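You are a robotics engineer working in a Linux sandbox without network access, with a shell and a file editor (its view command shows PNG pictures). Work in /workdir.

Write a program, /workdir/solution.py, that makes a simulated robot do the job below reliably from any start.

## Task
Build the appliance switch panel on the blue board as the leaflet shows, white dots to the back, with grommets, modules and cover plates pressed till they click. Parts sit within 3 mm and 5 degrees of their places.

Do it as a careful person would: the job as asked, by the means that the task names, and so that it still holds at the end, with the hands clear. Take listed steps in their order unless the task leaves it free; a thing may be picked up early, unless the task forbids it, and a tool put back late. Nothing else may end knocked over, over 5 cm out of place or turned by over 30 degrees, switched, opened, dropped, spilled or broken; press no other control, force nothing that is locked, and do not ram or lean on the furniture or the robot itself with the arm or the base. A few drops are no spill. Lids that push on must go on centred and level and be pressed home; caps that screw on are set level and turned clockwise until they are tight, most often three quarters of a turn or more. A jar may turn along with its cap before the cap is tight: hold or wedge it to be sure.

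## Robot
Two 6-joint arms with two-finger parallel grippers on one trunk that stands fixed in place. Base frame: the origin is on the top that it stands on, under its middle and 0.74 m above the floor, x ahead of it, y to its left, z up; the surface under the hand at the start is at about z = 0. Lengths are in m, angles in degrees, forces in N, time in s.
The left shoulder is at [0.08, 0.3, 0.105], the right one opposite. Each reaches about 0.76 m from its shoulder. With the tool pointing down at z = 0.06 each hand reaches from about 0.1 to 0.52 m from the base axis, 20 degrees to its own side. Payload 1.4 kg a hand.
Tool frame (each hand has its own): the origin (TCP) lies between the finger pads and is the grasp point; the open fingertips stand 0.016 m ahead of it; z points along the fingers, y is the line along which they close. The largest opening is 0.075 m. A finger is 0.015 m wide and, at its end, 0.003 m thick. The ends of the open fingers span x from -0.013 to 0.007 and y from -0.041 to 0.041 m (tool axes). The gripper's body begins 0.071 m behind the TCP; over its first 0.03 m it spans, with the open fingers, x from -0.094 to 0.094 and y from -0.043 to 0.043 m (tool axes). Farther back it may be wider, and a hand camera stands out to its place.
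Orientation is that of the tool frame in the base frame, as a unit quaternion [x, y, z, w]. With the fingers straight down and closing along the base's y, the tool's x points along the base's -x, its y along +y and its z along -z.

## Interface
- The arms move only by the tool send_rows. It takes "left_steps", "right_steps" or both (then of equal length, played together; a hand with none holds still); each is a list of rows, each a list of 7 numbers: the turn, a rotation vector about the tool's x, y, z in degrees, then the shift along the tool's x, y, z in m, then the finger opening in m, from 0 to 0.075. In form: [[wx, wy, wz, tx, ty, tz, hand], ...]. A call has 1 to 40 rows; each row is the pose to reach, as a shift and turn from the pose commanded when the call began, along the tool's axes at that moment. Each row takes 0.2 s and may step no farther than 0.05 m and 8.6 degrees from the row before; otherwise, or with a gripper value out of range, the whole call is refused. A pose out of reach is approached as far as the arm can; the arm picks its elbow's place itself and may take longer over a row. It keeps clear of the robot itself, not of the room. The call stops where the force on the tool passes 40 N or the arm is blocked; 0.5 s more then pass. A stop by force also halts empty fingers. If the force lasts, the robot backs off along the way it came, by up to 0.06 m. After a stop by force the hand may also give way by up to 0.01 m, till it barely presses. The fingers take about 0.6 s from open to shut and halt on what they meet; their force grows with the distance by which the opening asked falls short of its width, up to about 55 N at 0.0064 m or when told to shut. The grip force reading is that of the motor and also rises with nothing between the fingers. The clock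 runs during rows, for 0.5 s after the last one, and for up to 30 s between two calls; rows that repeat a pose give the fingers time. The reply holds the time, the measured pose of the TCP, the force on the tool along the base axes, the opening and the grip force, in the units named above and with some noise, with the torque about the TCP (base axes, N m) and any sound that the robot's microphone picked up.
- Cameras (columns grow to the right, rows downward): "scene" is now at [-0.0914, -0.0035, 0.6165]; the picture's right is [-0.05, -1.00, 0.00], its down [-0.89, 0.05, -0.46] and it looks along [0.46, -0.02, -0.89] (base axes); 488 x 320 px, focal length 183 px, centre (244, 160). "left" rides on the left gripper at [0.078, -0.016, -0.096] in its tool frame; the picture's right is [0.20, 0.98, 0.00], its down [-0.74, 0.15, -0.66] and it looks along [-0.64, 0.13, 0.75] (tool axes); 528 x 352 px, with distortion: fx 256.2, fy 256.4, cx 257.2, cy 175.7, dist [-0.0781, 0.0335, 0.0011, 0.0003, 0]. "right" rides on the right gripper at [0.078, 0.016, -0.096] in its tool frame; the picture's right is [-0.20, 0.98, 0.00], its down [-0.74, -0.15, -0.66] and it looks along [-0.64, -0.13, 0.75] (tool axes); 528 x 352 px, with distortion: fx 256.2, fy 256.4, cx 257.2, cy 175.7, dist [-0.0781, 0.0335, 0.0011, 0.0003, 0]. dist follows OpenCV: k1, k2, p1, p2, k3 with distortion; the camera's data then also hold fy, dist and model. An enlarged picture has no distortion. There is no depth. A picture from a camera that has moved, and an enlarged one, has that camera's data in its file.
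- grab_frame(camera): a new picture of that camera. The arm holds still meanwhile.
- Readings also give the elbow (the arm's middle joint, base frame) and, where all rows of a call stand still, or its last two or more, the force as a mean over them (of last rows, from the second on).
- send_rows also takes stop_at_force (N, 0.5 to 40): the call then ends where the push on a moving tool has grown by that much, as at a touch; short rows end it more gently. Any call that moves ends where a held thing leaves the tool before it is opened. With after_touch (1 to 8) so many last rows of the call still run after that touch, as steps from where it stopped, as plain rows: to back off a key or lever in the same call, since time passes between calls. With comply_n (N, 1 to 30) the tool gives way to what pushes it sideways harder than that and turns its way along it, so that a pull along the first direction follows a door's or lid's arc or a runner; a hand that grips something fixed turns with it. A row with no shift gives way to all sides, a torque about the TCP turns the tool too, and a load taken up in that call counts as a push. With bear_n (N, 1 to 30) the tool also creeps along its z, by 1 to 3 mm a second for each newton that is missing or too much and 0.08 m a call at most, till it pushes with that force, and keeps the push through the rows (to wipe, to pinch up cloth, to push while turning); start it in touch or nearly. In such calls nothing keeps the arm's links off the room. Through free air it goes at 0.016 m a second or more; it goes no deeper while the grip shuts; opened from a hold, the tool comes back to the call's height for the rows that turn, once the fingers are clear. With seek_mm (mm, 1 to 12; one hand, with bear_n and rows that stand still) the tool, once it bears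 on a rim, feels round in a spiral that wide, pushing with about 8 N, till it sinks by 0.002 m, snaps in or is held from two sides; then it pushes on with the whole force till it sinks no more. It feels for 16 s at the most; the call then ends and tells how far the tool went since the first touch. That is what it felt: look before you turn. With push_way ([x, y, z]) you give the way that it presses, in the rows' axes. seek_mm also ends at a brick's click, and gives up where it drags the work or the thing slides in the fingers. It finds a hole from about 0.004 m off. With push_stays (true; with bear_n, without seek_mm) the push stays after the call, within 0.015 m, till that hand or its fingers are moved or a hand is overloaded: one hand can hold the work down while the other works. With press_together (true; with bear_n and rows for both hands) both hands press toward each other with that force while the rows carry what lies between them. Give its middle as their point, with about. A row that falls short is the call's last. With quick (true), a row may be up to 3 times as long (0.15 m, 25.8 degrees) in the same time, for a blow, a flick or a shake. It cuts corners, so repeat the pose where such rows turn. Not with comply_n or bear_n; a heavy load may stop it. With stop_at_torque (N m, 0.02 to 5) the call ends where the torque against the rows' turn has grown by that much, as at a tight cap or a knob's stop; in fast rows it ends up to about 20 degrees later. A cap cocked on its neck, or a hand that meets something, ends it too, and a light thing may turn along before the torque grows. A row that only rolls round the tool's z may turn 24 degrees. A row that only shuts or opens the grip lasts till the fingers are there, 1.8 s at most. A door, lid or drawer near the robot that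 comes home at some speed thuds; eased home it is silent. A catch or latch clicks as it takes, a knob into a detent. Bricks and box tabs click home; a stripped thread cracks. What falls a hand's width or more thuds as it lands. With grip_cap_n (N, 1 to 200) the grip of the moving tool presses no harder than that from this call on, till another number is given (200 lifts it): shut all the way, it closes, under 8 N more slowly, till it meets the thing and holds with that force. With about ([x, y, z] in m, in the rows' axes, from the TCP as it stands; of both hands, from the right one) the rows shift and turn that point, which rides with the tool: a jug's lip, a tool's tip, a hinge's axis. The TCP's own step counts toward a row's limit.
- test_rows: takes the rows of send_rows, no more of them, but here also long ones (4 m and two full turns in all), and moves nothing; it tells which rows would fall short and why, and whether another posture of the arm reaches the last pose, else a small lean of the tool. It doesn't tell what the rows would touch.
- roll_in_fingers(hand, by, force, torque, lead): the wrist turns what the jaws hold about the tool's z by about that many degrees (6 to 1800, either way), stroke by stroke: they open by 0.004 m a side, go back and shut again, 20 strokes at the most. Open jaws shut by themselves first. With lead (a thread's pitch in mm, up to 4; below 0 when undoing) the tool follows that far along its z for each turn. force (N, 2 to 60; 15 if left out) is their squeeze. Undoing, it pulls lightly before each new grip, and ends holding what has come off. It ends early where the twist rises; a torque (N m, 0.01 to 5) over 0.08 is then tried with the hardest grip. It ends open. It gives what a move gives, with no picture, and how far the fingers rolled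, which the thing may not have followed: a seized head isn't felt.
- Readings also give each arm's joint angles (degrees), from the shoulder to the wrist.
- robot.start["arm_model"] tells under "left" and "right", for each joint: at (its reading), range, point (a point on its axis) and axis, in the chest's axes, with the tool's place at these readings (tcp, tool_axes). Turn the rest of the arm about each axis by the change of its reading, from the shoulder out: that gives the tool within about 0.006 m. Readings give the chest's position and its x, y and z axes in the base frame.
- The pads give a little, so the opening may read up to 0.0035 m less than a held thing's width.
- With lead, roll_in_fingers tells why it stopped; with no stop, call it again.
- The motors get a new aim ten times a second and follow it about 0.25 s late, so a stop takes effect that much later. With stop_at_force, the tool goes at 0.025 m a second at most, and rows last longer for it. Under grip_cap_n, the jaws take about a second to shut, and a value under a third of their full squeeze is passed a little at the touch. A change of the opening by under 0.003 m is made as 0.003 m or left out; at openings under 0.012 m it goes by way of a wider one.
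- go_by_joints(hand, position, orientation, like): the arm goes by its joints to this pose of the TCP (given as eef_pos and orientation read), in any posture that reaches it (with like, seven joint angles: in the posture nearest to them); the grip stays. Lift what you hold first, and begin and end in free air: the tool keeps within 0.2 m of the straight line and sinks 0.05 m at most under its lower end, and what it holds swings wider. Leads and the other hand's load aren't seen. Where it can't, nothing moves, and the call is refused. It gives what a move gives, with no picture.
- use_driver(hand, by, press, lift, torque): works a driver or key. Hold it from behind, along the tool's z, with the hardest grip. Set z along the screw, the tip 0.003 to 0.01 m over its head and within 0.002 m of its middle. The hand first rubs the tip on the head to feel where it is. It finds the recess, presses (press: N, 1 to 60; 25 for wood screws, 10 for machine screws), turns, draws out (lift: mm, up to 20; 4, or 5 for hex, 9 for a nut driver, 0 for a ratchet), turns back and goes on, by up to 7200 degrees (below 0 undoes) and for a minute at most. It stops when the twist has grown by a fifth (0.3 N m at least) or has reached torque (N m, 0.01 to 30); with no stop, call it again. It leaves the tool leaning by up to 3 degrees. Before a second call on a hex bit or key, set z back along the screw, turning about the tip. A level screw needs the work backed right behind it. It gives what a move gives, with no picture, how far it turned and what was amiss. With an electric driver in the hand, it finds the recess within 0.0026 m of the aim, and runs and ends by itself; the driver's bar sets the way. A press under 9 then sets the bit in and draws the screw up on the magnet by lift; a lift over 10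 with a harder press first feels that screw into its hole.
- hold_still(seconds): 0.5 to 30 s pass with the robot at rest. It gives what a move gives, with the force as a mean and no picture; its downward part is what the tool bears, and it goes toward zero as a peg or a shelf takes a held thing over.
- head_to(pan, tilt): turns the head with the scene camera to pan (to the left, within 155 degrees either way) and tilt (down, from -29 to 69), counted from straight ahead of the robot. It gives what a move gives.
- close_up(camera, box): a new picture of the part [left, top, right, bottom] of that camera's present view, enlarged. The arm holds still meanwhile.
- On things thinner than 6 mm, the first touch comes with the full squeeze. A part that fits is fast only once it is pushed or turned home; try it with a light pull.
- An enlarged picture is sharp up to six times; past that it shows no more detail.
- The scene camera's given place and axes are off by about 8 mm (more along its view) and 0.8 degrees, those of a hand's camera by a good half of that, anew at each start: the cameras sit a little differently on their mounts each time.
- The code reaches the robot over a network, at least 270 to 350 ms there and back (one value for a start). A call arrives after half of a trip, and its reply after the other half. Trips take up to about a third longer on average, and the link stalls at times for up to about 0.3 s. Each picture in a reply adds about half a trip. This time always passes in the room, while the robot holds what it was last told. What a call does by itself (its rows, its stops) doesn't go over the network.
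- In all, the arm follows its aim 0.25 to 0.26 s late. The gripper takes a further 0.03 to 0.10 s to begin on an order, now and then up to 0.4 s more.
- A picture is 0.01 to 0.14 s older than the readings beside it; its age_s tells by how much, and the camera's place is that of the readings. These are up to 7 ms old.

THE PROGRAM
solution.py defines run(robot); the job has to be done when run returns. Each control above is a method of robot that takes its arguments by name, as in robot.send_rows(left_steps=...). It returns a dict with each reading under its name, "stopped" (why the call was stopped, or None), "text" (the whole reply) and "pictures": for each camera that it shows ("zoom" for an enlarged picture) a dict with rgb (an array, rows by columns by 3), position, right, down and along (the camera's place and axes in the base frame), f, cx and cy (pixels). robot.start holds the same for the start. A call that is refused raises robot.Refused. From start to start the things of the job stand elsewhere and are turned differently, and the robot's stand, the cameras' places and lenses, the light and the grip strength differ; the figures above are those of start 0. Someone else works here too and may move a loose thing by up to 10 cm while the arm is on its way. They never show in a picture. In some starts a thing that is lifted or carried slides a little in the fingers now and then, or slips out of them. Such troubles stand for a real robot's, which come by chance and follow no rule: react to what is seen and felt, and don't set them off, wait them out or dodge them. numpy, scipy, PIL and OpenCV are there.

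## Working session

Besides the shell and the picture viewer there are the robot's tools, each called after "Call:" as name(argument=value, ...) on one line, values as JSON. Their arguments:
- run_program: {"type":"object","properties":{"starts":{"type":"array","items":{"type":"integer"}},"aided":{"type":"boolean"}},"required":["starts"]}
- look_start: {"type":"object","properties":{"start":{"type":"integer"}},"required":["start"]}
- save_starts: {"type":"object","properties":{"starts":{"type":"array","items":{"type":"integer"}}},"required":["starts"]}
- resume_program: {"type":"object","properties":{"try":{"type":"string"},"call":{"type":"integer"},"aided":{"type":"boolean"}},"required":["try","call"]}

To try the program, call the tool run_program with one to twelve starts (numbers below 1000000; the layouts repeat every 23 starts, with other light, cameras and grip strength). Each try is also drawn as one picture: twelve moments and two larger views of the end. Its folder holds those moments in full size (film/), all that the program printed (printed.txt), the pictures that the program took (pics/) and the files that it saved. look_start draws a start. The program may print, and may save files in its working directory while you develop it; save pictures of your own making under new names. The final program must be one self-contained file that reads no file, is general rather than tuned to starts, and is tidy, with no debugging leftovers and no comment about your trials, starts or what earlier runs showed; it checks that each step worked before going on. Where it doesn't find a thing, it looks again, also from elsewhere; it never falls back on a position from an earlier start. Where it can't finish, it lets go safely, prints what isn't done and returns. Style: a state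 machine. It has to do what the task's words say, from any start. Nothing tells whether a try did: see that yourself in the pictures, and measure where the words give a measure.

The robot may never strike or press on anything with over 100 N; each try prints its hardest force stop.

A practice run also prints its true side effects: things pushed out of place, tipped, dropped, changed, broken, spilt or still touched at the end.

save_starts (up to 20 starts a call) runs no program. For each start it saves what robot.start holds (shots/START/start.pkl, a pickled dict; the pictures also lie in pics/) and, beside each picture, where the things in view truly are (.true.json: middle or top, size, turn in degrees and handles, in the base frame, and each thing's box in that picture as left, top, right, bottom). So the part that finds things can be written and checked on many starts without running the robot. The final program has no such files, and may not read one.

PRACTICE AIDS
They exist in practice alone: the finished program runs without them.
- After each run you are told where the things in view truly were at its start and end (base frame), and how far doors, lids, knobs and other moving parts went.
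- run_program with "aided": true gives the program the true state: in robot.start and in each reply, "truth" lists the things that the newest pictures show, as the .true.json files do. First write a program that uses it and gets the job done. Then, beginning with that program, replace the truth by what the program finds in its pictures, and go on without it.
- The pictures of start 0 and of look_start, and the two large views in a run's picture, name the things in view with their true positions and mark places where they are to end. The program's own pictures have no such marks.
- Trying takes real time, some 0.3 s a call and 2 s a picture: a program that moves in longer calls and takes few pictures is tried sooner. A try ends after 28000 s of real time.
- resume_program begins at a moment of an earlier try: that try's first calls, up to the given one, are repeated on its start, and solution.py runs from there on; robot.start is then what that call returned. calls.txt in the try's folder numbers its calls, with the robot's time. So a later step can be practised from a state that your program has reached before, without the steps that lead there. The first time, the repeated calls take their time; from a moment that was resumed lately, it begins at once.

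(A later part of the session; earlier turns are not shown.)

```bash
cd /workdir && wc -l src/* && cat src/00_head* src/10_geometry* src/20_shapes*
```

```text
   24 src/00_head.py
   72 src/10_geometry.py
  182 src/20_shapes.py
   64 src/25_parts.py
  200 src/30_vision.py
   76 src/35_fallen.py
   72 src/40_belief.py
  287 src/50_arm.py
  175 src/60_world.py
  159 src/70_planner.py
  356 src/80_job.py
 1667 total
"""Builds the appliance switch panel on the blue board.

The hand camera finds the board and the parts by their edges. One Kalman filter
holds their poses together with the errors of the arm and its camera. A state
machine (Job) takes each part in the leaflet's order, lines it up over its place
by sight, presses it home and checks that it sits.

Lengths are in mm and angles in radians, unless a name or a function says degrees.
A pose is a 4 x 4 matrix; a twist is a rotation vector followed by a shift.
"""
import itertools
import re
from collections import namedtuple
from contextlib import suppress
from enum import Enum, auto
from functools import cache

import cv2
import numpy as np
from scipy import sparse
from scipy.spatial import ConvexHull
from scipy.spatial.transform import Rotation

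DEG = np.pi / 180
# ---------------------------------------------------------------- geometry

inv = np.linalg.inv
norm = np.linalg.norm


def frame(axes=None, origin=(0, 0, 0)):
    pose = np.eye(4)
    pose[:3, 3] = origin
    if axes is not None:
        pose[:3, :3] = axes
    return pose


def shift(x=0.0, y=0.0, z=0.0):
    return frame(origin=(x, y, z))


def rotation(vector):
    return cv2.Rodrigues(np.asarray(vector, float))[0]


def turn(x=0.0, y=0.0, z=0.0):
    """The pose turned by this rotation vector, in degrees."""
    return frame(rotation(np.radians([x, y, z])))


def from_twist(twist):
    return frame(rotation(twist[:3]), twist[3:])


def to_twist(pose):
    return np.r_[Rotation.from_matrix(pose[:3, :3]).as_rotvec(), pose[:3, 3]]


def adjoint(pose):
    """Carries a twist from the axes of this pose to the axes it is given in."""
    axes = pose[:3, :3]
    return np.block([[axes, 0 * axes], [np.cross(pose[:3, 3], axes.T).T, axes]])


def apply(pose, points):
    return points @ pose[:3, :3].T + pose[:3, 3]


def raised(pose, height):
    return shift(z=height) @ pose


def heading(pose):
    """The direction of the pose's x axis from above, in degrees."""
    return np.arctan2(pose[1, 0], pose[0, 0]) / DEG


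def apart(first, second):
    """The distance and the angle in degrees between two poses."""
    twist = to_twist(inv(first) @ second)
    return norm(twist[3:]), norm(twist[:3]) / DEG


def off(pose, goal):
    """The twist from the goal to the pose, along the base's axes."""
    return np.r_[Rotation.from_matrix(pose[:3, :3] @ goal[:3, :3].T).as_rotvec(), pose[:3, 3] - goal[:3, 3]]


def within(twist, limits):
    return (np.abs(twist) < limits).all()


def spread(tilt, yaw, across, up):
    """Limits or standard deviations for a twist, from degrees and mm."""
    return np.array([tilt * DEG, tilt * DEG, yaw * DEG, across, across, up])
# ---------------------------------------------------------------- shapes

Solid = namedtuple('Solid', 'corners planes')


class Shape:
    """The edges of a thing and the convex solids that hide what lies behind it.

    Its x axis points right and its y axis to the back; z = 0 is its underside.
    """

    def __init__(self):
        self.edges = np.zeros((0, 2, 3))
        self.solids = []
        self.corners = np.zeros((0, 3))

    @property
    def extent(self):
        """Half its width and half its length."""
        return np.abs(self.corners[:, :2]).max(0)

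    @property
    def small(self):
        return self.extent.max() < 30

    @property
    def cell(self):
        """The grain at which it is looked for."""
        return 1.25 if self.small else 2.5

    @property
    def middle(self):
        return np.array([0, 0, self.corners[:, 2].max() / 2])

    @property
    def radius(self):
        return norm(self.corners - self.middle, axis=1).max()

    def path(self, *points):
        self.edges = np.r_[self.edges, np.stack([points[:-1], points[1:]], 1)]
        return self

    def rect(self, width, length, z, x=0.0, y=0.0):
        points = rectangle(width, length, z, x, y)
        return self.path(*points, points[0])

    def ring(self, diameter, z, x=0.0, y=0.0):
        points = circle(diameter, z, x, y)
        return self.path(*points, points[0])

    def solid(self, *rings):
        points = np.concatenate(rings)
        self.solids.append(Solid(points, np.unique(ConvexHull(points).equations.round(6), axis=0)))
        self.corners = np.r_[self.corners, points]
        return self

    def box(self, width, length, low, high, x=0.0, y=0.0):
        return self.solid(rectangle(width, length, low, x, y), rectangle(width, length, high, x, y))

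    def outline(self, width, length, low, high, y=0.0):
        for foot in rectangle(width, length, low, 0, y):
            self.path(foot, foot + (0, 0, high - low))
        return self.rect(width, length, low, y=y).rect(width, length, high, y=y)

    def block(self, width, length, low, high):
        return self.outline(width, length, low, high).box(width, length, low, high)

    def walls(self, outer, inner, low, high, y=0.0):
        for side in (-1, 1):
            self.box((outer[0] - inner[0]) / 2, outer[1], low, high, side * (outer[0] + inner[0]) / 4, y)
            self.box(outer[0], (outer[1] - inner[1]) / 2, low, high, 0, y + side * (outer[1] + inner[1]) / 4)
        return self

    def add(self, other, pose):
        """Takes in another shape at this pose."""
        self.edges = np.r_[self.edges, apply(pose, other.edges)]
        self.solids += [Solid(apply(pose, corners), planes @ inv(pose)) for corners, planes in other.solids]
        self.corners = np.r_[self.corners, apply(pose, other.corners)]
        return self

    def distance(self, points):
        """About how far each point lies outside the shape."""
        return np.min([(points @ planes[:, :3].T + planes[:, 3]).max(1) for _, planes in self.solids], 0)


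def rectangle(width, length, z, x=0.0, y=0.0):
    return np.array([(x + i * width / 2, y + j * length / 2, z) for i, j in ((-1, -1), (1, -1), (1, 1), (-1, 1))])


def circle(diameter, z, x=0.0, y=0.0, count=24):
    angle = np.arange(count) * 2 * np.pi / count
    radius = diameter / 2 * (1 + (np.pi / count) ** 2 / 3)
    return np.c_[x + radius * np.cos(angle), y + radius * np.sin(angle), np.full(count, z)]


PLATE_TOP, BOX_FLOOR, BOX_RIM = 20.9, 23.7, 55.5
BACK, FRONT = 40.0, -40.0
COLUMNS, PITCH = (-42.0, -14.0, 14.0, 42.0), 28.0
YOKE_TOP, FLANGE_LOW, FLANGE_TOP = 8.0, 20.3, 23.0
COVER_TOP, WINDOW = 15.8, (111.6, 38.1)


def board_shape():
    shape = Shape().block(200, 220, 0, PLATE_TOP).rect(69, 20, PLATE_TOP, y=-94.2)
    for y in (BACK, FRONT):
        shape.outline(140, 56, PLATE_TOP, BOX_RIM, y).rect(134.6, 50.6, BOX_RIM, y=y).ring(19.9, BOX_FLOOR, y=y)
        shape.walls((140, 56), (134.6, 50.6), PLATE_TOP, BOX_RIM, y).box(140, 56, PLATE_TOP, BOX_FLOOR, y=y)
        for side in (-1, 1):
            shape.rect(9.2, 13.8, BOX_RIM, side * 62.9, y).box(4, 4, BOX_RIM, 66, side * 63.6, y)
    for x in COLUMNS:
        shape.rect(26.3, 14.3, PLATE_TOP, x, 96.5)
    return shape


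def yoke_shape():
    shape = Shape().outline(140, 50, 0, YOKE_TOP).walls((140, 50), (109.5, 36.3), 0, YOKE_TOP)
    for x in COLUMNS:
        shape.rect(25.5, 36.3, YOKE_TOP, x).rect(25.5, 36.3, 0, x)
    for x in (-PITCH, 0, PITCH):
        shape.box(2.5, 37, 0, YOKE_TOP, x)
    return shape.rect(6, 6, YOKE_TOP, -63.6).rect(6, 6, YOKE_TOP, 63.6)


def module_shape(head, top):
    shape = Shape().block(23.55, 34.6, 2.5, FLANGE_LOW).block(26.7, 42.1, FLANGE_LOW, FLANGE_TOP)
    return shape.rect(20.5, 31.6, 0).box(20.5, 31.6, 0, 2.5).block(*head, FLANGE_TOP, top)


def grommet_shape():
    shape = Shape().ring(27, 15).ring(27, 6).ring(11.2, 15).ring(18.5, 2)
    return shape.solid(circle(26.8, 6), circle(26.8, 15)).solid(circle(18.3, 0), circle(18.3, 6))


def cover_shape():
    shape = Shape().outline(152, 59, 0, COVER_TOP).rect(*WINDOW, COVER_TOP).rect(*WINDOW, 12.2).outline(146, 53, 0, 12.2)
    return shape.walls((152, 59), WINDOW, 12.2, COVER_TOP).walls((152, 59), (146, 53), 0, COVER_TOP)


def stand_shape():
    """The leaflet, an A3 sheet of three by three pictures that leans back on its stand.

    Its sides count several times, as they alone tell one column of pictures from the next.
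    """
    sheet = Shape().rect(420, 297, 0, y=148.5).rect(400, 256, 0, y=138).rect(133.3, 256, 0, y=138).rect(400, 85.3, 0, y=138)
    for x in (-210, -200, 200, 210) * 4:
        sheet.path((x, 10, 0), (x, 266, 0))
    leaning = shift(z=2) @ turn(x=60)
    return Shape().add(sheet, leaning).solid(apply(leaning, rectangle(420, 297, 0, y=148.5)), rectangle(420, 170, 0, y=85))


FINGERTIP = 16.0
TIPS = np.array([0, 0, FINGERTIP])
FINGER_SECTIONS = ((FINGERTIP, -5.8, 3.0), (-10.6, -27.5, 7.6), (-66, -78, 31.0))     # z, far x, thickness


@cache
def hand_shape(opening):
    """The fingers at this opening and the gripper's body, in the tool's axes."""
    shape = Shape()
    for side in (-1, 1):
        rings = [np.array([(x, side * (opening / 2 + y), z) for x in (6.2, far) for y in (0, thick)])
                 for z, far, thick in FINGER_SECTIONS]
        shape.solid(rings[0], rings[1]).solid(rings[1], rings[2])
        tip, knee, root = rings
        shape.path(knee[1] + 0.4 * (root[1] - knee[1]), knee[1], tip[1], tip[0], tip[2],
                   knee[2] + 0.3 * (root[2] - knee[2]))
    return shape.box(100, 104, -105, -69, x=-35)


def hand_spheres(opening, camera):
    """Spheres (x, y, z, radius) that cover the hand, with more room the farther they are from the tips."""
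    depth, far, thick = np.array(FINGER_SECTIONS)[::-1].T
    spheres = []
    for z in (15, 11, 6, 0, -5, -11, -17, -24, -33, -44, -55, -66):
        for x in np.linspace(6, np.interp(z, depth, far), 5):
            spheres += [(x, side * (opening / 2 + y), z, np.interp(z, (-66, -24, 15), (7, 1.5, 1)))
                        for side in (-1, 1) for y in (0, np.interp(z, depth, thick))]
    spheres += [(x, y, -85, 22) for x in np.linspace(-72, 0, 4) for y in np.linspace(-45, 45, 5)]
    spheres += [(-43, 0, z, 40) for z in (-120, -150, -185)]
    cube = apply(camera, np.array([0, 0, -18]))
    spheres += [(*cube, 27)] + [(*point, 12) for point in np.linspace(cube, (0, 0, -118), 5)]
    return np.array(spheres)
```

```bash
cd /workdir && cat src/25_parts* src/30_vision*
```

```text
# ---------------------------------------------------------------- parts and leaflet

# face: the flat pattern by which a thing is spotted; patch: where its colour is read;
# top: its height; waist: its width and length where it is gripped; grip: how high the fingertips hold it;
# hover, entry, seat: the height of its underside where it is clear of the board, starts to fit, and is home;
# bar: the width of a frame's short sides; host: the part that it fits into;
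# to_find, to_keep: how well a picture has to support its edges for it to be found, and to be taken as still there.
Kind = namedtuple('Kind', 'name shape face patch colours top waist grip hover entry seat clicks bar host to_find to_keep',
                  defaults=[None] * 8 + [0.55, 0.58])


def patch(z, xs, ys):
    return np.array([(x, y, z) for x in xs for y in ys])


def yoke_face():
    face = Shape().rect(140, 50, YOKE_TOP)
    for x in COLUMNS:
        face.rect(25.5, 36.3, YOKE_TOP, x)
    return face


BOARD = Kind('board', board_shape(),
             Shape().rect(200, 220, PLATE_TOP).rect(69, 20, PLATE_TOP, y=-94.2).rect(111, 14.3, PLATE_TOP, y=96.5),
             patch(PLATE_TOP, (-92, 92), range(-100, 101, 25)), ('slate',), 66, to_find=0.65, to_keep=0.5)
STAND = Kind('leaflet', stand_shape(), None, None, ('white',), 260, to_find=0.66, to_keep=0.55)
GROMMET = Kind('grommet', grommet_shape(), Shape().ring(27, 15), circle(19, 15), ('black',), 15,
               waist=(27, 27), grip=10, hover=68, entry=BOX_FLOOR, seat=BOX_FLOOR - 6, clicks=True)
YOKE = Kind('yoke', yoke_shape(), yoke_face(), patch(YOKE_TOP, range(-60, 61, 15), (-21.5, 21.5)), ('steel',), YOKE_TOP,
            waist=(140, 50), grip=3, hover=80, entry=66, seat=BOX_RIM, clicks=False, bar=15.3)
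MODULE_FIT = dict(waist=(23.7, 35.6), grip=25.5, hover=90, entry=BOX_RIM + YOKE_TOP, seat=BOX_RIM + YOKE_TOP - FLANGE_LOW,
                  clicks=True, host=YOKE)
SWITCH = Kind('switch', module_shape((23.7, 35.4), 30.4).block(19.7, 31.1, 30.4, 37.4).ring(7.2, 37.4, y=9),
              Shape().rect(19.7, 31.1, 37.4), patch(37.4, (-6.5, 6.5), range(0, 13, 2)),
              ('red', 'green', 'blue', 'yellow'), 37.4, **MODULE_FIT)
BLANK = Kind('blank', module_shape((23.5, 35.6), 34.8), Shape().rect(23.5, 35.6, 34.8),
             patch(34.8, (-6, 0, 6), (-11, 0, 11)), ('grey',), 34.8, **MODULE_FIT)
FUSE = Kind('fuse', module_shape((23.9, 35.9), 35).rect(15.25, 26.25, 35),
            Shape().rect(23.9, 35.9, 35).rect(15.25, 26.25, 35), patch(35, (-9.8, 9.8), range(-15, 16, 5)),
            ('white',), 35, **MODULE_FIT)
CARRIER = Kind('carrier', Shape().block(13.9, 24.5, 1.7, 12.6).rect(11, 21.5, 0).box(11, 21.5, 0, 1.7).block(18.5, 28.3, 12.6, 22),
               Shape().rect(18.5, 28.3, 22), patch(22, (-5, 0, 5), (-10, -8, 8, 10)), ('brown', 'black', 'red'), 22,
               waist=(18.5, 28.3), grip=15, hover=97, entry=FUSE.seat + 35, seat=FUSE.seat + 35 - 12.6, clicks=False, host=FUSE)
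COVER = Kind('cover', cover_shape(), Shape().rect(152, 59, COVER_TOP).rect(*WINDOW, COVER_TOP),
             patch(COVER_TOP, (-70, -63, 63, 70), range(-20, 21, 10)), ('brass',), COVER_TOP,
             waist=(152, 59), grip=6, hover=97, entry=68, seat=BOX_RIM, clicks=True, bar=19.6)
KINDS = (BOARD, COVER, YOKE, FUSE, SWITCH, GROMMET, CARRIER, BLANK)      # the easiest to tell come first
DOT = circle(3.5, SWITCH.top, y=9)

# Red, green and blue as shares of the mat's.
COLOURS = dict(slate=(0.51, 0.59, 0.65), black=(0.31, 0.3, 0.3), steel=(0.55, 0.55, 0.55), grey=(1.1, 1.08, 1.07),
               white=(1.8, 1.76, 1.7), brown=(0.73, 0.51, 0.36), red=(1.22, 0.36, 0.31), green=(0.47, 0.85, 0.52),
               blue=(0.42, 0.58, 0.97), yellow=(1.6, 1.28, 0.28), brass=(1.05, 0.82, 0.36))

Step = namedtuple('Step', 'kind colour x y')
LEAFLET = (
    [Step(GROMMET, 'black', 0, y) for y in (BACK, FRONT)]
    + [Step(YOKE, 'steel', 0, y) for y in (BACK, FRONT)]
    + [Step(SWITCH, colour, x, BACK) for colour, x in zip(('red', 'green', 'blue', 'yellow'), COLUMNS)]
    + [Step(BLANK, 'grey', COLUMNS[0], FRONT)]
    + [Step(FUSE, 'white', x, FRONT) for x in COLUMNS[1:]]
    + [Step(CARRIER, colour, x, FRONT) for colour, x in zip(('brown', 'black', 'red'), COLUMNS[1:])]
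    + [Step(COVER, 'brass', 0, y) for y in (BACK, FRONT)]
)
# ---------------------------------------------------------------- vision

Match = namedtuple('Match', 'pose twist cov support share')
GUESSES = np.random.default_rng(0).normal(size=(3000, 6)) * np.linspace(0, 1.4, 3000)[:, None] ** 0.5


def warped(image, mapping, size):
    return cv2.warpPerspective(image, mapping, size, borderValue=[np.nan] * 3, flags=cv2.INTER_LINEAR | cv2.WARP_INVERSE_MAP)


def edge_field(image):
    """For each pixel the cosine and sine of twice its slope's direction; they fade where there is no edge."""
    gx, gy = (np.nan_to_num(cv2.Sobel(image, cv2.CV_32F, *order, scale=1 / 8)) for order in ((1, 0), (0, 1)))
    return np.stack([gx * gx - gy * gy, 2 * gx * gy], -1).sum(2) / ((gx * gx + gy * gy).sum(2)[..., None] + 25)


def balance(slopes):
    """Weights for edge points that give those across a thing as much say as those along it."""
    telling = slopes[:, 3:5] ** 2 / (slopes[:, 3:] ** 2).sum(1, keepdims=True)
    weights = (telling / (telling.sum(0) + 0.05 * len(slopes))).sum(1) + 0.2 / len(slopes)
    return weights / weights.sum()


class View:
    """An undistorted picture. Poses are in the camera's axes here."""

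    def __init__(self, picture):
        self.rgb = picture['rgb']
        self.focal = picture['f']
        self.centre = np.array([picture['cx'], picture['cy']]) - 0.5
        self.lens = np.array([[self.focal, 0, self.centre[0]], [0, self.focal, self.centre[1]], [0, 0, 1]])
        self.size = np.array(self.rgb.shape[1::-1])
        self.image = cv2.GaussianBlur(16 * np.sqrt(self.rgb.astype(np.float32) + 8), (0, 0), 0.7)

    def project(self, points):
        return self.centre + self.focal * points[..., :2] / np.maximum(points[..., 2:], 1)

    def hidden(self, points, scene):
        """Which points lie behind one of the scene's (shape, pose)."""
        x, y = self.project(points).T
        hidden = np.zeros(len(points), bool)
        for shape, pose in scene:
            for corners, planes in shape.solids:
                outline = self.project(apply(pose, corners))
                (left, top), (right, bottom) = outline.min(0), outline.max(0)
                near = np.flatnonzero((x > left) & (x < right) & (y > top) & (y < bottom) & ~hidden)
                if len(near):
                    planes = planes @ inv(pose)
                    slope = 1e-9 - planes[:, :3] @ points[near].T
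                    crossing = 1 - (0.12 + planes[:, 3:]) / slope
                    hidden[near] = np.where(slope < 0, crossing, 0).max(0).clip(0) < np.where(slope > 0, crossing, 1).min(0).clip(max=1)
        return hidden

    def shows(self, points, scene):
        """Which points lie in the picture, with none of the scene's (shape, pose) before them."""
        pixels = self.project(points)
        seen = ((pixels > 3) & (pixels < self.size - 4)).all(1) & (points[:, 2] > 20)
        seen[seen] = ~self.hidden(points[seen], scene)
        return seen

    def samples(self, shape, pose, scene):
        """Points on the edges in sight, the edges' normals in the picture, and the share that is in sight."""
        ends = apply(pose, shape.edges)
        gap = max(4.0, 1.2 * self.focal / max(pose[2, 3], 50))
        length = norm(self.project(ends[:, 1]) - self.project(ends[:, 0]), axis=1)
        count = np.floor(np.minimum(length / gap, 200) + np.arange(len(ends)) * 0.618 % 1).astype(int)
        edge = np.repeat(np.arange(len(ends)), count)
        along = (np.arange(len(edge)) - np.repeat(np.cumsum(count) - count, count) + 0.5) / count[edge]
        direction = ends[edge, 1] - ends[edge, 0]
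        points = ends[edge, 0] + direction * along[:, None]
        facing = ~self.hidden(points, [(shape, pose)])
        points, direction = points[facing], direction[facing]
        seen = self.shows(points, scene)
        tangent = self.project(points + 1e-3 * direction) - self.project(points)
        tangent /= norm(tangent, axis=1, keepdims=True) + 1e-12
        return points[seen], (tangent[:, ::-1] * (-1, 1))[seen], seen.sum() / max(len(seen), 1)

    def slopes(self, points, normals, pose):
        """How far each edge point moves along its normal, in pixels, with a twist of the thing."""
        depth = points[:, 2:]
        push = np.c_[normals, -(normals * points[:, :2] / depth).sum(1)] * self.focal / depth @ pose[:3, :3]
        return np.c_[np.cross(apply(inv(pose), points), push), push]

    def contrast(self, points, normals, reach):
        """The offsets along each normal, in half pixels, and the picture's contrast across it there."""
        offsets = np.arange(-2 * reach - 2, 2 * reach + 3) / 2
        profile = 0
        for aside in (-1.5, 0, 1.5):
            middle = self.project(points) + aside * normals[:, ::-1] * (1, -1)
            grid = (middle[:, None] + offsets[:, None] * normals[:, None]).astype(np.float32)
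            profile = profile + cv2.remap(self.image, grid, None, cv2.INTER_CUBIC, borderMode=cv2.BORDER_REPLICATE)
        return offsets[1:-1], np.sqrt(((profile[:, 2:] - profile[:, :-2]) ** 2).mean(2)) / 3

    def edges(self, points, normals, reach):
        """The offsets of the contrast's peaks along each normal, and how clear each is (0 to 1)."""
        offsets, contrast = self.contrast(points, normals, reach)
        left, middle, right = contrast[:, :-2], contrast[:, 1:-1], contrast[:, 2:]
        peak = (middle > left) & (middle >= right)
        fine = 0.25 * (left - right) / np.minimum(left + right - 2 * middle, -1e-6)
        return offsets[1:-1] + fine * peak, peak * middle ** 2 / (middle ** 2 + 3)

    def guess(self, shape, pose, cov, scene):
        """The pose within this uncertainty whose edges fall best on the picture's."""
        points, normals, _ = self.samples(shape, pose, scene)
        if len(points) < 12:
            return pose
        some = slice(None, None, len(points) // 250 + 1)
        twists = GUESSES @ np.linalg.cholesky(cov).T
        slopes = self.slopes(points[some], normals[some], pose)
        moves = slopes @ twists.T
        reach = int(min(3 * moves.std() + 4, 80))
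        _, clear = self.edges(points[some], normals[some], reach)
        blur = max(2.0, 0.4 * moves.std())
        clear = cv2.dilate(clear.astype(np.float32), np.ones((1, int(blur) | 1), np.uint8))
        clear = np.pad(cv2.GaussianBlur(clear, (0, 1), blur / 2), ((0, 0), (1, 1)))
        index = np.clip(np.rint(2 * moves).astype(int) + 2 * reach + 1, 0, clear.shape[1] - 1)
        score = balance(slopes) @ np.take_along_axis(clear, index, 1) - 0.004 * (GUESSES ** 2).sum(1)
        return pose @ from_twist(twists[score.argmax()])

    def match(self, shape, expected, cov, scene):
        """Fits the shape's edges to the picture, near the expected pose.

        Gives the pose, what the edges alone say (a twist from that pose and its
        covariance), how well the picture supports them and the share of them in sight.
        """
        cov = cov + np.diag(spread(0.1, 0.1, 0.15, 0.15) ** 2)
        sliding = np.diag(np.diag(cov) * (1e-4, 1e-4, 1e-4, 1, 1e-4, 1e-4))
        pose = expected
        for leeway in (cov, cov / 12) if shape.small else (cov, cov / 12, sliding):
            pose = self.guess(shape, pose, leeway, scene)
        for width in (1.2, 0.8, 0.5, 0.35):
            points, normals, share = self.samples(shape, pose, scene)
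            if len(points) < 12:
                return Match(pose, None, None, 0.0, 0.0)
            width = max(width * self.focal / points[:, 2].mean(), 0.7)
            offsets, clear = self.edges(points, normals, int(3 * width + 2))
            slopes = self.slopes(points, normals, pose)
            prior = to_twist(inv(pose) @ expected)
            twist = np.zeros(6)
            for _ in range(4):
                weight = clear * np.exp(-0.5 * ((offsets - (slopes @ twist)[:, None]) / width) ** 2)
                support = balance(slopes) @ weight.max(1)
                weight /= (weight.sum(1, keepdims=True) + 0.15) * 4 * width ** 2
                info = slopes.T @ (slopes * weight.sum(1, keepdims=True))
                pull = slopes.T @ (weight * offsets).sum(1)
                twist = np.linalg.solve(info + inv(cov), pull + np.linalg.solve(cov, prior))
            pose = pose @ from_twist(twist)
        alone = inv(info + np.diag(spread(30, 30, 50, 50) ** -2))
        return Match(pose, alone @ (pull - info @ twist), alone, support, share)

    def pixels(self, points):
        x, y = np.clip(np.rint(self.project(points)).astype(int), 0, self.size - 1).T
        return y, x

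    def colour(self, points):
        return np.median(self.rgb[self.pixels(points)], 0)

    def plain(self, points):
        """Whether these points are all of about one colour."""
        colours = self.image[self.pixels(points)]
        return np.percentile(norm(colours - np.median(colours, 0), axis=1), 75) < 9

    def tint(self, kind, pose, scene):
        """Which of its colours a thing of this kind has at this pose, if any; the mat round it is the measure."""
        scene = [(kind.shape, pose), *scene]
        around = circle(2, 0) * np.r_[1.4 * kind.shape.extent + 10, 0]
        patch, mat = (points[self.shows(points, scene)] for points in (apply(pose, kind.patch), apply(pose, around)))
        if min(len(patch), len(mat)) < 4:
            return None
        ratio = self.colour(patch) / (self.colour(mat) + 1)
        light, glare = (grid.reshape(-1, 1) for grid in np.meshgrid(np.arange(0.7, 1.5, 0.05), np.arange(0, 0.75, 0.05)))
        misfits = [(norm(light * COLOURS[name] + glare - ratio, axis=1) + 0.1 * glare[:, 0]).min() for name in kind.colours]
        return kind.colours[np.argmin(misfits)] if min(misfits) < 0.16 else None

    def spot(self, camera, kind, area):
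        """Poses on the table, within the area, at which the picture shows something like this kind's face."""
        edges = kind.face.edges
        radius = norm(edges[..., :2], axis=2).max()
        cell, (pitch, least) = kind.shape.cell, (10, 0.45) if kind.shape.small else (4, 0.35)
        plane = inv(camera) @ shift(*area[0], edges[0, 0, 2]) @ np.diag([cell, cell, 1, 1])
        size = tuple(((area[1] - area[0]) / cell).astype(int).tolist())
        field = cv2.split(cv2.GaussianBlur(edge_field(warped(self.image, self.lens @ plane[:3, [0, 1, 3]], size)), (0, 0), 0.7))

        pairs = [(a + (b - a) * t, b - a) for a, b in edges for t in np.arange(0.5, norm(b - a)) / norm(b - a)]
        points, ways = (np.array(column) @ (1, 1j, 0) for column in zip(*pairs))
        half = int(radius / cell) + 2
        yaws = np.arange(0, 1 if kind is GROMMET else 180, pitch)
        best, turned = np.zeros_like(field)
        for yaw in yaws:
            spun = np.exp(1j * yaw * DEG)
            cells = np.rint(points * spun / cell + half * (1 + 1j))
            kernel = np.zeros((2 * half + 1,) * 2, complex)
            np.add.at(kernel, (cells.imag.astype(int), cells.real.astype(int)), -(ways * spun / np.abs(ways)) ** 2 / len(ways))
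            score = cv2.filter2D(field[0], -1, kernel.real) + cv2.filter2D(field[1], -1, kernel.imag)
            turned[score > best] = yaw
            best = np.maximum(best, score)
        peaks = np.argwhere((best == cv2.dilate(best, np.ones((15, 15), np.uint8))) & (best > least))
        peaks = sorted(peaks.tolist(), key=lambda peak: -best[tuple(peak)])
        return [inv(camera) @ shift(*(area[0] + cell * np.array([column, row]))) @ turn(z=turned[row, column] - 180)
                for row, column in peaks[:30]]
```

```bash
cd /workdir && cat src/35_fallen* src/40_belief* src/50_arm*
```

```text
# ---------------------------------------------------------------- vision for fallen parts

SPAN = 24           # how many cells round a place a fallen part is looked for
RANGE = 280.0       # the usual distance from the camera


def facing(way):
    """The least turn that takes the z axis to this direction."""
    return frame(Rotation.align_vectors([way], [(0, 0, 1)])[0].as_matrix())


@cache
def aspects(shape):
    """A shape's poses about its middle as seen from all sides, and for each its edges as a row over a square of cells."""
    half = int(shape.radius / shape.cell) + 3
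    side = 2 * half + 1
    eye = View(dict(rgb=np.zeros((3 * side, 3 * side, 3)), f=3 * RANGE / shape.cell, cx=1.5 * side, cy=1.5 * side))
    poses, rows = [], []
    for index, z in enumerate(np.linspace(-0.995, 0.995 if shape.small else -0.3, 90)):
        bearing = index * 0.618 % 1 * np.pi         # every part looks much the same after half a turn
        pose = inv(facing(np.r_[np.sqrt(1 - z * z) * np.array([np.cos(bearing), np.sin(bearing)]), z])) @ shift(*-shape.middle)
        points, normals, _ = eye.samples(shape, raised(pose, RANGE), [])
        places, ways = (eye.project(points) - eye.centre) @ (1, 1j) / 3, normals @ (1, 1j)
        for roll in range(0, 360, 10 if shape.small else 5):
            spun = np.exp(1j * roll * DEG)
            cells = np.rint(places * spun + half * (1 + 1j))
            columns = np.clip(cells.imag * side + cells.real, 0, side * side - 1).astype(int)
            weights = np.conj(ways * spun) ** 2 / (len(ways) + 40)
            rows.append(sparse.coo_matrix((weights, (0 * columns, columns)), (1, side * side), np.complex64))
            poses.append(turn(z=roll) @ pose)
    return poses, sparse.vstack(rows, 'csr'), half


class Patch:
    """The edges round a place in a picture, as seen head on, less those of the known things."""

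    def __init__(self, view, shape, place, known):
        self.shape, self.aim, self.focal = shape, facing(place), norm(place) / shape.cell
        self.half = aspects(shape)[2] + SPAN
        rays = self.aim[:3, :3] @ inv([[self.focal, 0, self.half], [0, self.focal, self.half], [0, 0, 1]])
        image = cv2.GaussianBlur(view.image, (0, 0), 0.4 * view.focal / self.focal)
        field = edge_field(warped(image, view.lens @ rays, (2 * self.half + 1,) * 2)) @ (1, 1j)
        explained = np.zeros_like(field)
        cells, ways = self.cells(*known)
        np.add.at(explained, cells, ways)
        explained = 12 * blurred(explained, 1.2)
        field *= 1 - np.clip((field * np.conj(explained)).real / (np.abs(field) + 1e-6), 0, 1)
        self.field = blurred(field, 0.8).astype(np.complex64)

    def cells(self, points, normals):
        """The cells on which these edge points fall, and their doubled directions."""
        points = apply(inv(self.aim), points)
        cells = np.rint(self.focal * points[:, :2] / points[:, 2:] + self.half).astype(int)
        inside = ((cells >= 0) & (cells <= 2 * self.half)).all(1)
        return (cells[inside, 1], cells[inside, 0]), (normals[inside] @ (1, 1j)) ** 2

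    def score(self, points, normals):
        cells, ways = self.cells(points, normals)
        return (self.field[cells] * np.conj(ways)).real.sum() / max(len(points), 1)

    def sightings(self, count):
        """The likeliest poses of the shape here, each with its score."""
        if np.abs(self.field[SPAN // 2:-SPAN // 2, SPAN // 2:-SPAN // 2]).sum() < 25:
            return []
        poses, rows, half = aspects(self.shape)
        windows = np.lib.stride_tricks.sliding_window_view(self.field, (2 * half + 1,) * 2)[::2, ::2]
        scores = (rows @ windows.reshape(-1, rows.shape[1]).T).real
        found = []
        for aspect in np.argsort(-scores.max(1))[:count]:
            y, x = 2 * np.array(divmod(scores[aspect].argmax(), len(windows))) - SPAN
            found.append((scores[aspect].max(), self.aim @ shift(*self.shape.cell * np.array([x, y, self.focal])) @ poses[aspect]))
        return found


def blurred(field, sigma):
    return cv2.GaussianBlur(field.real, (0, 0), sigma) + 1j * cv2.GaussianBlur(field.imag, (0, 0), sigma)
# ---------------------------------------------------------------- belief

class Belief:
    """A Kalman filter over all uncertain poses and arm errors."""

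    def __init__(self):
        self.cov = np.zeros((0, 0))
        self.owners = []

    def add(self, deviations, correct):
        """Takes on new unknowns; correct(change) is called with each change of them."""
        slot = slice(len(self.cov), len(self.cov) + len(deviations))
        self.cov = np.pad(self.cov, (0, len(deviations)))
        self.owners.append((slot, correct))
        self.loosen(slot, deviations)
        return slot

    def loosen(self, slot, deviations):
        self.cov[slot, slot] += np.diag(deviations ** 2)

    def fade(self, slot, deviations, keep=0.0):
        """Forgets all but a share of what is known of these unknowns."""
        self.cov[slot, :] *= keep
        self.cov[:, slot] *= keep
        self.loosen(slot, deviations * np.sqrt(1 - keep ** 2))

    def update(self, slopes, surprise, noise):
        gain = self.cov @ slopes.T @ inv(slopes @ self.cov @ slopes.T + noise)
        self.cov -= gain @ slopes @ self.cov
        self.cov = (self.cov + self.cov.T) / 2
        change = gain @ surprise
        for slot, correct in self.owners:
            correct(change[slot])


class Body:
    """Something at an uncertain offset from its parent; with no parent, from the base frame."""

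    def __init__(self, belief, parent, offset, deviations):
        self.belief, self.parent, self.offset = belief, parent, offset
        self.slot = belief.add(deviations, self.correct)

    def correct(self, twist):
        self.offset = self.offset @ from_twist(twist)

    def attach(self, parent, offset, deviations):
        self.parent, self.offset = parent, offset
        self.belief.fade(self.slot, deviations)

    @property
    def pose(self):
        return self.offset if self.parent is None else self.parent.pose @ self.offset

    def slopes(self):
        """The twist of this body for a change in each of the filter's unknowns."""
        if self.parent is None:
            slopes = np.zeros((6, len(self.belief.cov)))
        else:
            slopes = adjoint(inv(self.offset)) @ self.parent.slopes()
        slopes[:, self.slot] += np.eye(6)
        return slopes

    def seen_from(self, camera):
        """Its pose in the camera's axes, that pose's slopes and its covariance."""
        pose = inv(camera.pose) @ self.pose
        slopes = self.slopes() - adjoint(inv(pose)) @ camera.slopes()
        return pose, slopes, slopes @ self.belief.cov @ slopes.T

    def observe(self, camera, match):
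        pose, slopes, _ = self.seen_from(camera)
        surprise = to_twist(inv(pose) @ match.pose) + match.twist
        self.belief.update(slopes, surprise, match.cov + np.diag(spread(0.15, 0.1, 0.1, 0.1) ** 2))
# ---------------------------------------------------------------- arm

JOINTS = [0, 1, 3, 4, 5, 6]
PLAY = 0.12 * DEG           # how far the first joint trails its reading
WOBBLE = spread(0.12, 0.12, 0.5, 0.5)
STIFFNESS = 1e3 * np.array([80, 88, 84, 15, 14, 12])        # of the joints, in N mm a radian
TOUCH = 6.0                 # the upright force, in N, that tells of a touch
WIDE_OPEN = 75.0
CLOSE_IN = 215.0            # within this distance of its foot or the head's post, the arm may meet the robot
LEAST_BEND = 30 * DEG       # of the elbow; straighter than this, the arm follows its aim badly
PICTURE = (528, 352)


class Setback(Exception):
    """A step didn't work out; the job has to look and choose anew."""


class NoWay(Setback):
    """The arm has stayed where it was, as it has no free way to its goal."""


def camera_reading(picture):
    axes = Rotation.from_matrix(np.c_[picture['right'], picture['down'], picture['along']])
    return frame(axes.as_matrix(), 1e3 * np.asarray(picture['position']))


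class Linkage:
    """An arm's kinematics as read, and as they truly are with the errors learnt so far."""

    def __init__(self, start, side, belief):
        model, chest = start['arm_model'][side], np.array(start['chest position'])
        self.zero = np.radians(model['at'])[JOINTS]
        self.limits = np.radians(model['range'])[JOINTS]
        self.limits[2, 0] = LEAST_BEND
        self.axes = np.array(model['axis'])[JOINTS]
        self.axes /= norm(self.axes, axis=1, keepdims=True)
        self.points = 1e3 * (np.array(model['point'])[JOINTS] + chest)
        self.base = self.points[0] * (1, 1, 0)
        self.home = frame(Rotation.from_matrix(np.transpose(model['tool_axes'])).as_matrix(), 1e3 * (model['tcp'] + chest))
        self.errors = np.zeros((4, 6))      # joint offsets, sag for each mm of lever, base twist, tool twist
        deviations = np.r_[[1.5 * DEG] * 6, [0.003 * DEG] * 6, spread(0.7, 0.3, 4, 4), spread(0.7, 0.7, 2, 2)]
        self.belief, self.slot = belief, belief.add(deviations, self.correct)
        self.joints = self.zero
        self.play = np.zeros(6)

    def correct(self, change):
        self.errors += change.reshape(4, 6)

    def as_read(self, joints):
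        """The tool's pose, and its twist for a turn of each joint."""
        pose, axes, points = np.eye(4), [], []
        for axis, point, angle in zip(self.axes, self.points, joints - self.zero):
            axes.append(pose[:3, :3] @ axis)
            points.append(apply(pose, point))
            turned = rotation(axis * angle)
            pose = pose @ frame(turned, point - turned @ point)
        pose = pose @ self.home
        return pose, np.c_[axes @ pose[:3, :3], np.cross(axes, pose[:3, 3] - points) @ pose[:3, :3]].T

    def levers(self, joints):
        """The lever of the hand's weight about each joint."""
        pose, slopes = self.as_read(joints)
        return -pose[2, :3] @ (slopes[3:] + np.cross(slopes[:3].T, (0, 0, -100)).T)

    def truly(self, joints):
        offsets, sag, base, tool = self.errors
        pose, slopes = self.as_read(joints + offsets + sag * self.levers(joints))
        return shift(*self.base) @ from_twist(base) @ shift(*-self.base) @ pose @ from_twist(tool), slopes

    @property
    def pose(self):
        return self.truly(self.joints - self.play)[0]

    def slopes(self):
        pose, by_joint = self.truly(self.joints)
        slopes = np.zeros((6, len(self.belief.cov)))
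        by_base = adjoint(inv(pose) @ shift(*self.base))
        slopes[:, self.slot] = np.c_[by_joint, by_joint * self.levers(self.joints), by_base, np.eye(6)]
        return slopes

    def read(self, pose, near):
        """The joint readings that go with this reading of the tool; failing those, the ones given as near."""
        joints = self.invert(self.as_read, pose, near)
        return near if joints is None else joints

    @staticmethod
    def invert(model, goal, joints):
        for _ in range(16):
            pose, slopes = model(joints)
            error = to_twist(inv(pose) @ goal)
            if np.abs(error * (100, 100, 100, 1, 1, 1)).max() < 0.01:
                return joints
            step = np.linalg.lstsq(slopes, error, rcond=None)[0]
            joints = joints + step * min(1, 0.5 / np.abs(step).max())
        return None

    def solve(self, goal, margin=3):
        """The joint readings that put the tool at this pose, or None if it is out of reach."""
        x, y, _ = self.outward(goal)
        bearing = np.arctan2(y, x) / DEG
        roll = (bearing - heading(goal)) % 360 - 180
        mirror = np.sign(self.axes[0, 2])
        joints = self.invert(self.truly, goal, np.radians([mirror * bearing, 15, 90, 60, 90, mirror * roll]))
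        if joints is not None and (np.abs(joints - self.limits.mean(1)) < np.ptp(self.limits, axis=1) / 2 - margin * DEG).all():
            return joints
        return None

    def outward(self, pose):
        """The level vector from the arm's foot to this pose."""
        return (pose[:3, 3] - self.base) * (1, 1, 0)

    def lifted(self, pose, rise):
        """The pose raised; close in, it also draws away from the arm's foot."""
        way = self.outward(pose)
        away = np.clip(CLOSE_IN - norm(way), 0, np.interp(rise, (0, 32, 160), (0, 8, 136)))
        return shift(*way / norm(way) * away) @ raised(pose, rise)

    def solve_leaning(self, goal, pivot=TIPS):
        """As solve, with the fingers leaning outward, about a point of the tool, as far as the reach demands."""
        axis = np.cross(self.outward(goal), (0, 0, 1))
        pivot = apply(goal, pivot)
        for lean in (0, 1, 2, 3, 4, 6, 8, 10, 13, 16, 20, 25, 30, 36, 43):
            joints = self.solve(shift(*pivot) @ frame(rotation(axis / norm(axis) * lean * DEG)) @ shift(*-pivot) @ goal)
            if joints is not None:
                return joints
        return None


class Arm:
    """One arm with its gripper and camera."""

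    def __init__(self, robot, side, belief):
        self.robot, self.side, self.belief = robot, side, belief
        self.linkage = Linkage(robot.start, side, belief)
        self.hand = Body(belief, self.linkage, np.eye(4), WOBBLE)
        self.reply = robot.start
        self.aim = self.reading
        self.linkage.joints = self.linkage.read(self.aim, self.linkage.zero)
        picture = robot.start['pictures'][side]
        self.camera = Body(belief, self.hand, inv(self.aim) @ camera_reading(picture), spread(0.6, 0.6, 5, 5))
        self.lens = View(picture)
        self.asked = WIDE_OPEN
        self.calibrated = False
        self.sounds = []

    @property
    def reading(self):
        axes = Rotation.from_quat(self.reply[self.side + '_orientation']).as_matrix()
        return frame(axes, 1e3 * np.array(self.reply[self.side + '_eef_pos']))

    @property
    def opening(self):
        return 1e3 * self.reply[self.side + '_opening']

    @property
    def touching(self):
        return abs(self.reply[self.side + '_contact_force'][2]) > TOUCH

    @property
    def joints(self):
        return self.linkage.joints

    def note(self, reply):
        """Takes in the reply to a move."""
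        self.reply, linkage = reply, self.linkage
        self.sounds += re.findall(r'snap|click|pop', str(reply.get('heard')))
        joints = linkage.read(self.reading, np.radians(reply[self.side + '_joint angles'])[JOINTS])
        moved = joints - linkage.joints
        linkage.joints = joints
        linkage.play[0] = np.clip(linkage.play[0] + moved[0], -PLAY, PLAY)
        keep = np.exp(-np.abs(moved).max() / (6 * DEG))
        self.hand.offset = from_twist(keep * to_twist(self.hand.offset))
        self.belief.fade(self.hand.slot, WOBBLE, keep)

    def rows(self, poses, opening):
        rows, turned = [], np.zeros(3)
        for pose in poses:
            twist = to_twist(inv(self.aim) @ pose)
            way = twist[:3] / DEG
            turned = min(way, way - 360 * way / (norm(way) + 1e-9), key=lambda choice: norm(choice - turned))
            rows.append(np.r_[turned, twist[3:] / 1e3, min(opening, WIDE_OPEN) / 1e3].tolist())
        return {self.side + '_steps': rows}

    def allows(self, path, opening):
        """Whether the arm keeps clear of itself at all these joint readings."""
        poses = [self.linkage.as_read(joints)[0] for joints in path]
        way_there = [self.linkage.as_read(joints)[0] for joints in np.linspace(self.joints, path[0], 8)[1:-1]]
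        text = self.robot.test_rows(**self.rows(way_there + poses, opening))['text']
        last_short = re.search(r'fall short: row [\d, ]*?(\d+) \(', text)
        return last_short is None or int(last_short[1]) <= len(way_there)

    def send(self, poses):
        """Runs through these poses, as read. True if nothing stopped it."""
        for first in range(0, len(poses), 40):
            batch = poses[first:first + 40]
            self.note(self.robot.send_rows(**self.rows(batch, self.asked)))
            if self.reply['stopped'] or 'out of reach' in self.reply['text']:
                self.aim = self.reading
                return False
            self.aim = batch[-1]
        return True

    @property
    def lead(self):
        """How far the joints' command is ahead of them."""
        return self.linkage.read(self.aim, self.joints) - self.joints

    def command(self, path, pace):
        """Commands these joint angles one after the other, by at most pace mm a row."""
        limits = self.linkage.limits + (0.5 * DEG, -0.5 * DEG)
        poses = []
        for start, end in itertools.pairwise([self.joints + self.lead, *np.clip(path, *limits.T)]):
            for count in itertools.count(1):
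                leg = [self.linkage.as_read(joints)[0] for joints in np.linspace(start, end, count + 1)]
                if all((np.array(apart(*pair)) < (pace, 8)).all() for pair in itertools.pairwise(leg)):
                    break
            poses += leg[1:]
        return self.send(poses)

    def travel(self, path, pace=35.0):
        """Goes through these joint readings, in free air."""
        if path and not self.command(np.array(path) + self.linkage.play, pace):
            raise Setback(f'the arm was stopped on its way ({self.reply["stopped"]})')

    def push(self, force=0.0, point=np.zeros(3)):
        """Stays where it is and pushes straight down on a point; with no force, it lets up."""
        pose, slopes = self.linkage.truly(self.joints)
        down = -force * pose[2, :3]
        torques = slopes.T @ np.r_[np.cross(apply(inv(pose), point), down), down]
        return self.command([self.joints + torques / STIFFNESS] * 3, pace=4)

    def move(self, goal, pace=6.0):
        """Takes the hand straight to a pose nearby; the command keeps its lead over the arm."""
        start, ahead = self.hand.pose, inv(self.hand.offset)
        twist = to_twist(inv(start) @ goal)
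        count = max(int(max(norm(twist[3:]) / pace, norm(twist[:3]) / (4 * DEG))) + 1, 3)
        path = [self.joints]
        for share in np.arange(1, count + 1) / count:
            path.append(self.linkage.invert(self.linkage.truly, start @ from_twist(share * twist) @ ahead, path[-1]))
            if path[-1] is None:
                raise Setback('the hand cannot reach its place')
        return self.command(np.array(path[1:]) + self.lead + self.linkage.play, pace)

    def reach(self, goal, limits, pace=6.0):
        """Moves till the joints' friction leaves the hand within these limits. False if it meets something."""
        for _ in range(7):
            if within(off(self.hand.pose, goal), limits):
                break
            if not self.move(goal, pace) or self.touching and not within(off(self.hand.pose, goal), limits):
                return False
        return True

    def attainable(self, goal):
        """This pose of the hand, leaning as far as the reach demands."""
        joints = self.linkage.solve_leaning(goal @ inv(self.hand.offset))
        if joints is None:
            raise Setback('the hand cannot reach its place')
        return self.linkage.truly(joints)[0] @ self.hand.offset

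    def grip(self, opening):
        self.asked = opening
        if not self.send([self.aim] * 5):
            self.send([self.aim] * 5)

    def snap(self, points=None):
        """A picture, enlarged to show these points if any are given."""
        size = np.array(PICTURE)
        middle, zoom = size / 2, 1
        if points is not None:
            pixels = np.clip(self.lens.project(apply(inv(self.camera.pose), points)), 0, size)
            zoom = np.clip((size / (np.ptp(pixels, axis=0) + 24)).min(), 1, 4)
            middle = np.clip((pixels.min(0) + pixels.max(0)) / 2, size / zoom / 2, size - size / zoom / 2)
        box = np.rint(np.r_[middle - size / zoom / 2, middle + size / zoom / 2]).astype(int).tolist()
        return View(self.robot.close_up(camera=self.side, box=box)['pictures']['zoom'])

    def calibrate(self):
        """Finds where the camera sits on the hand, from the open fingers in its picture."""
        self.grip(WIDE_OPEN)
        fingers = hand_shape(round(self.opening, 1))
        view = self.snap(apply(self.hand.pose, fingers.edges.reshape(-1, 3)))
        for _ in range(2):
            pose, _, cov = self.hand.seen_from(self.camera)
            match = view.match(fingers, pose, cov, [])
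            self.calibrated = match.support > 0.6
            if self.calibrated:
                self.hand.observe(self.camera, match)
        self.grip(0)
```

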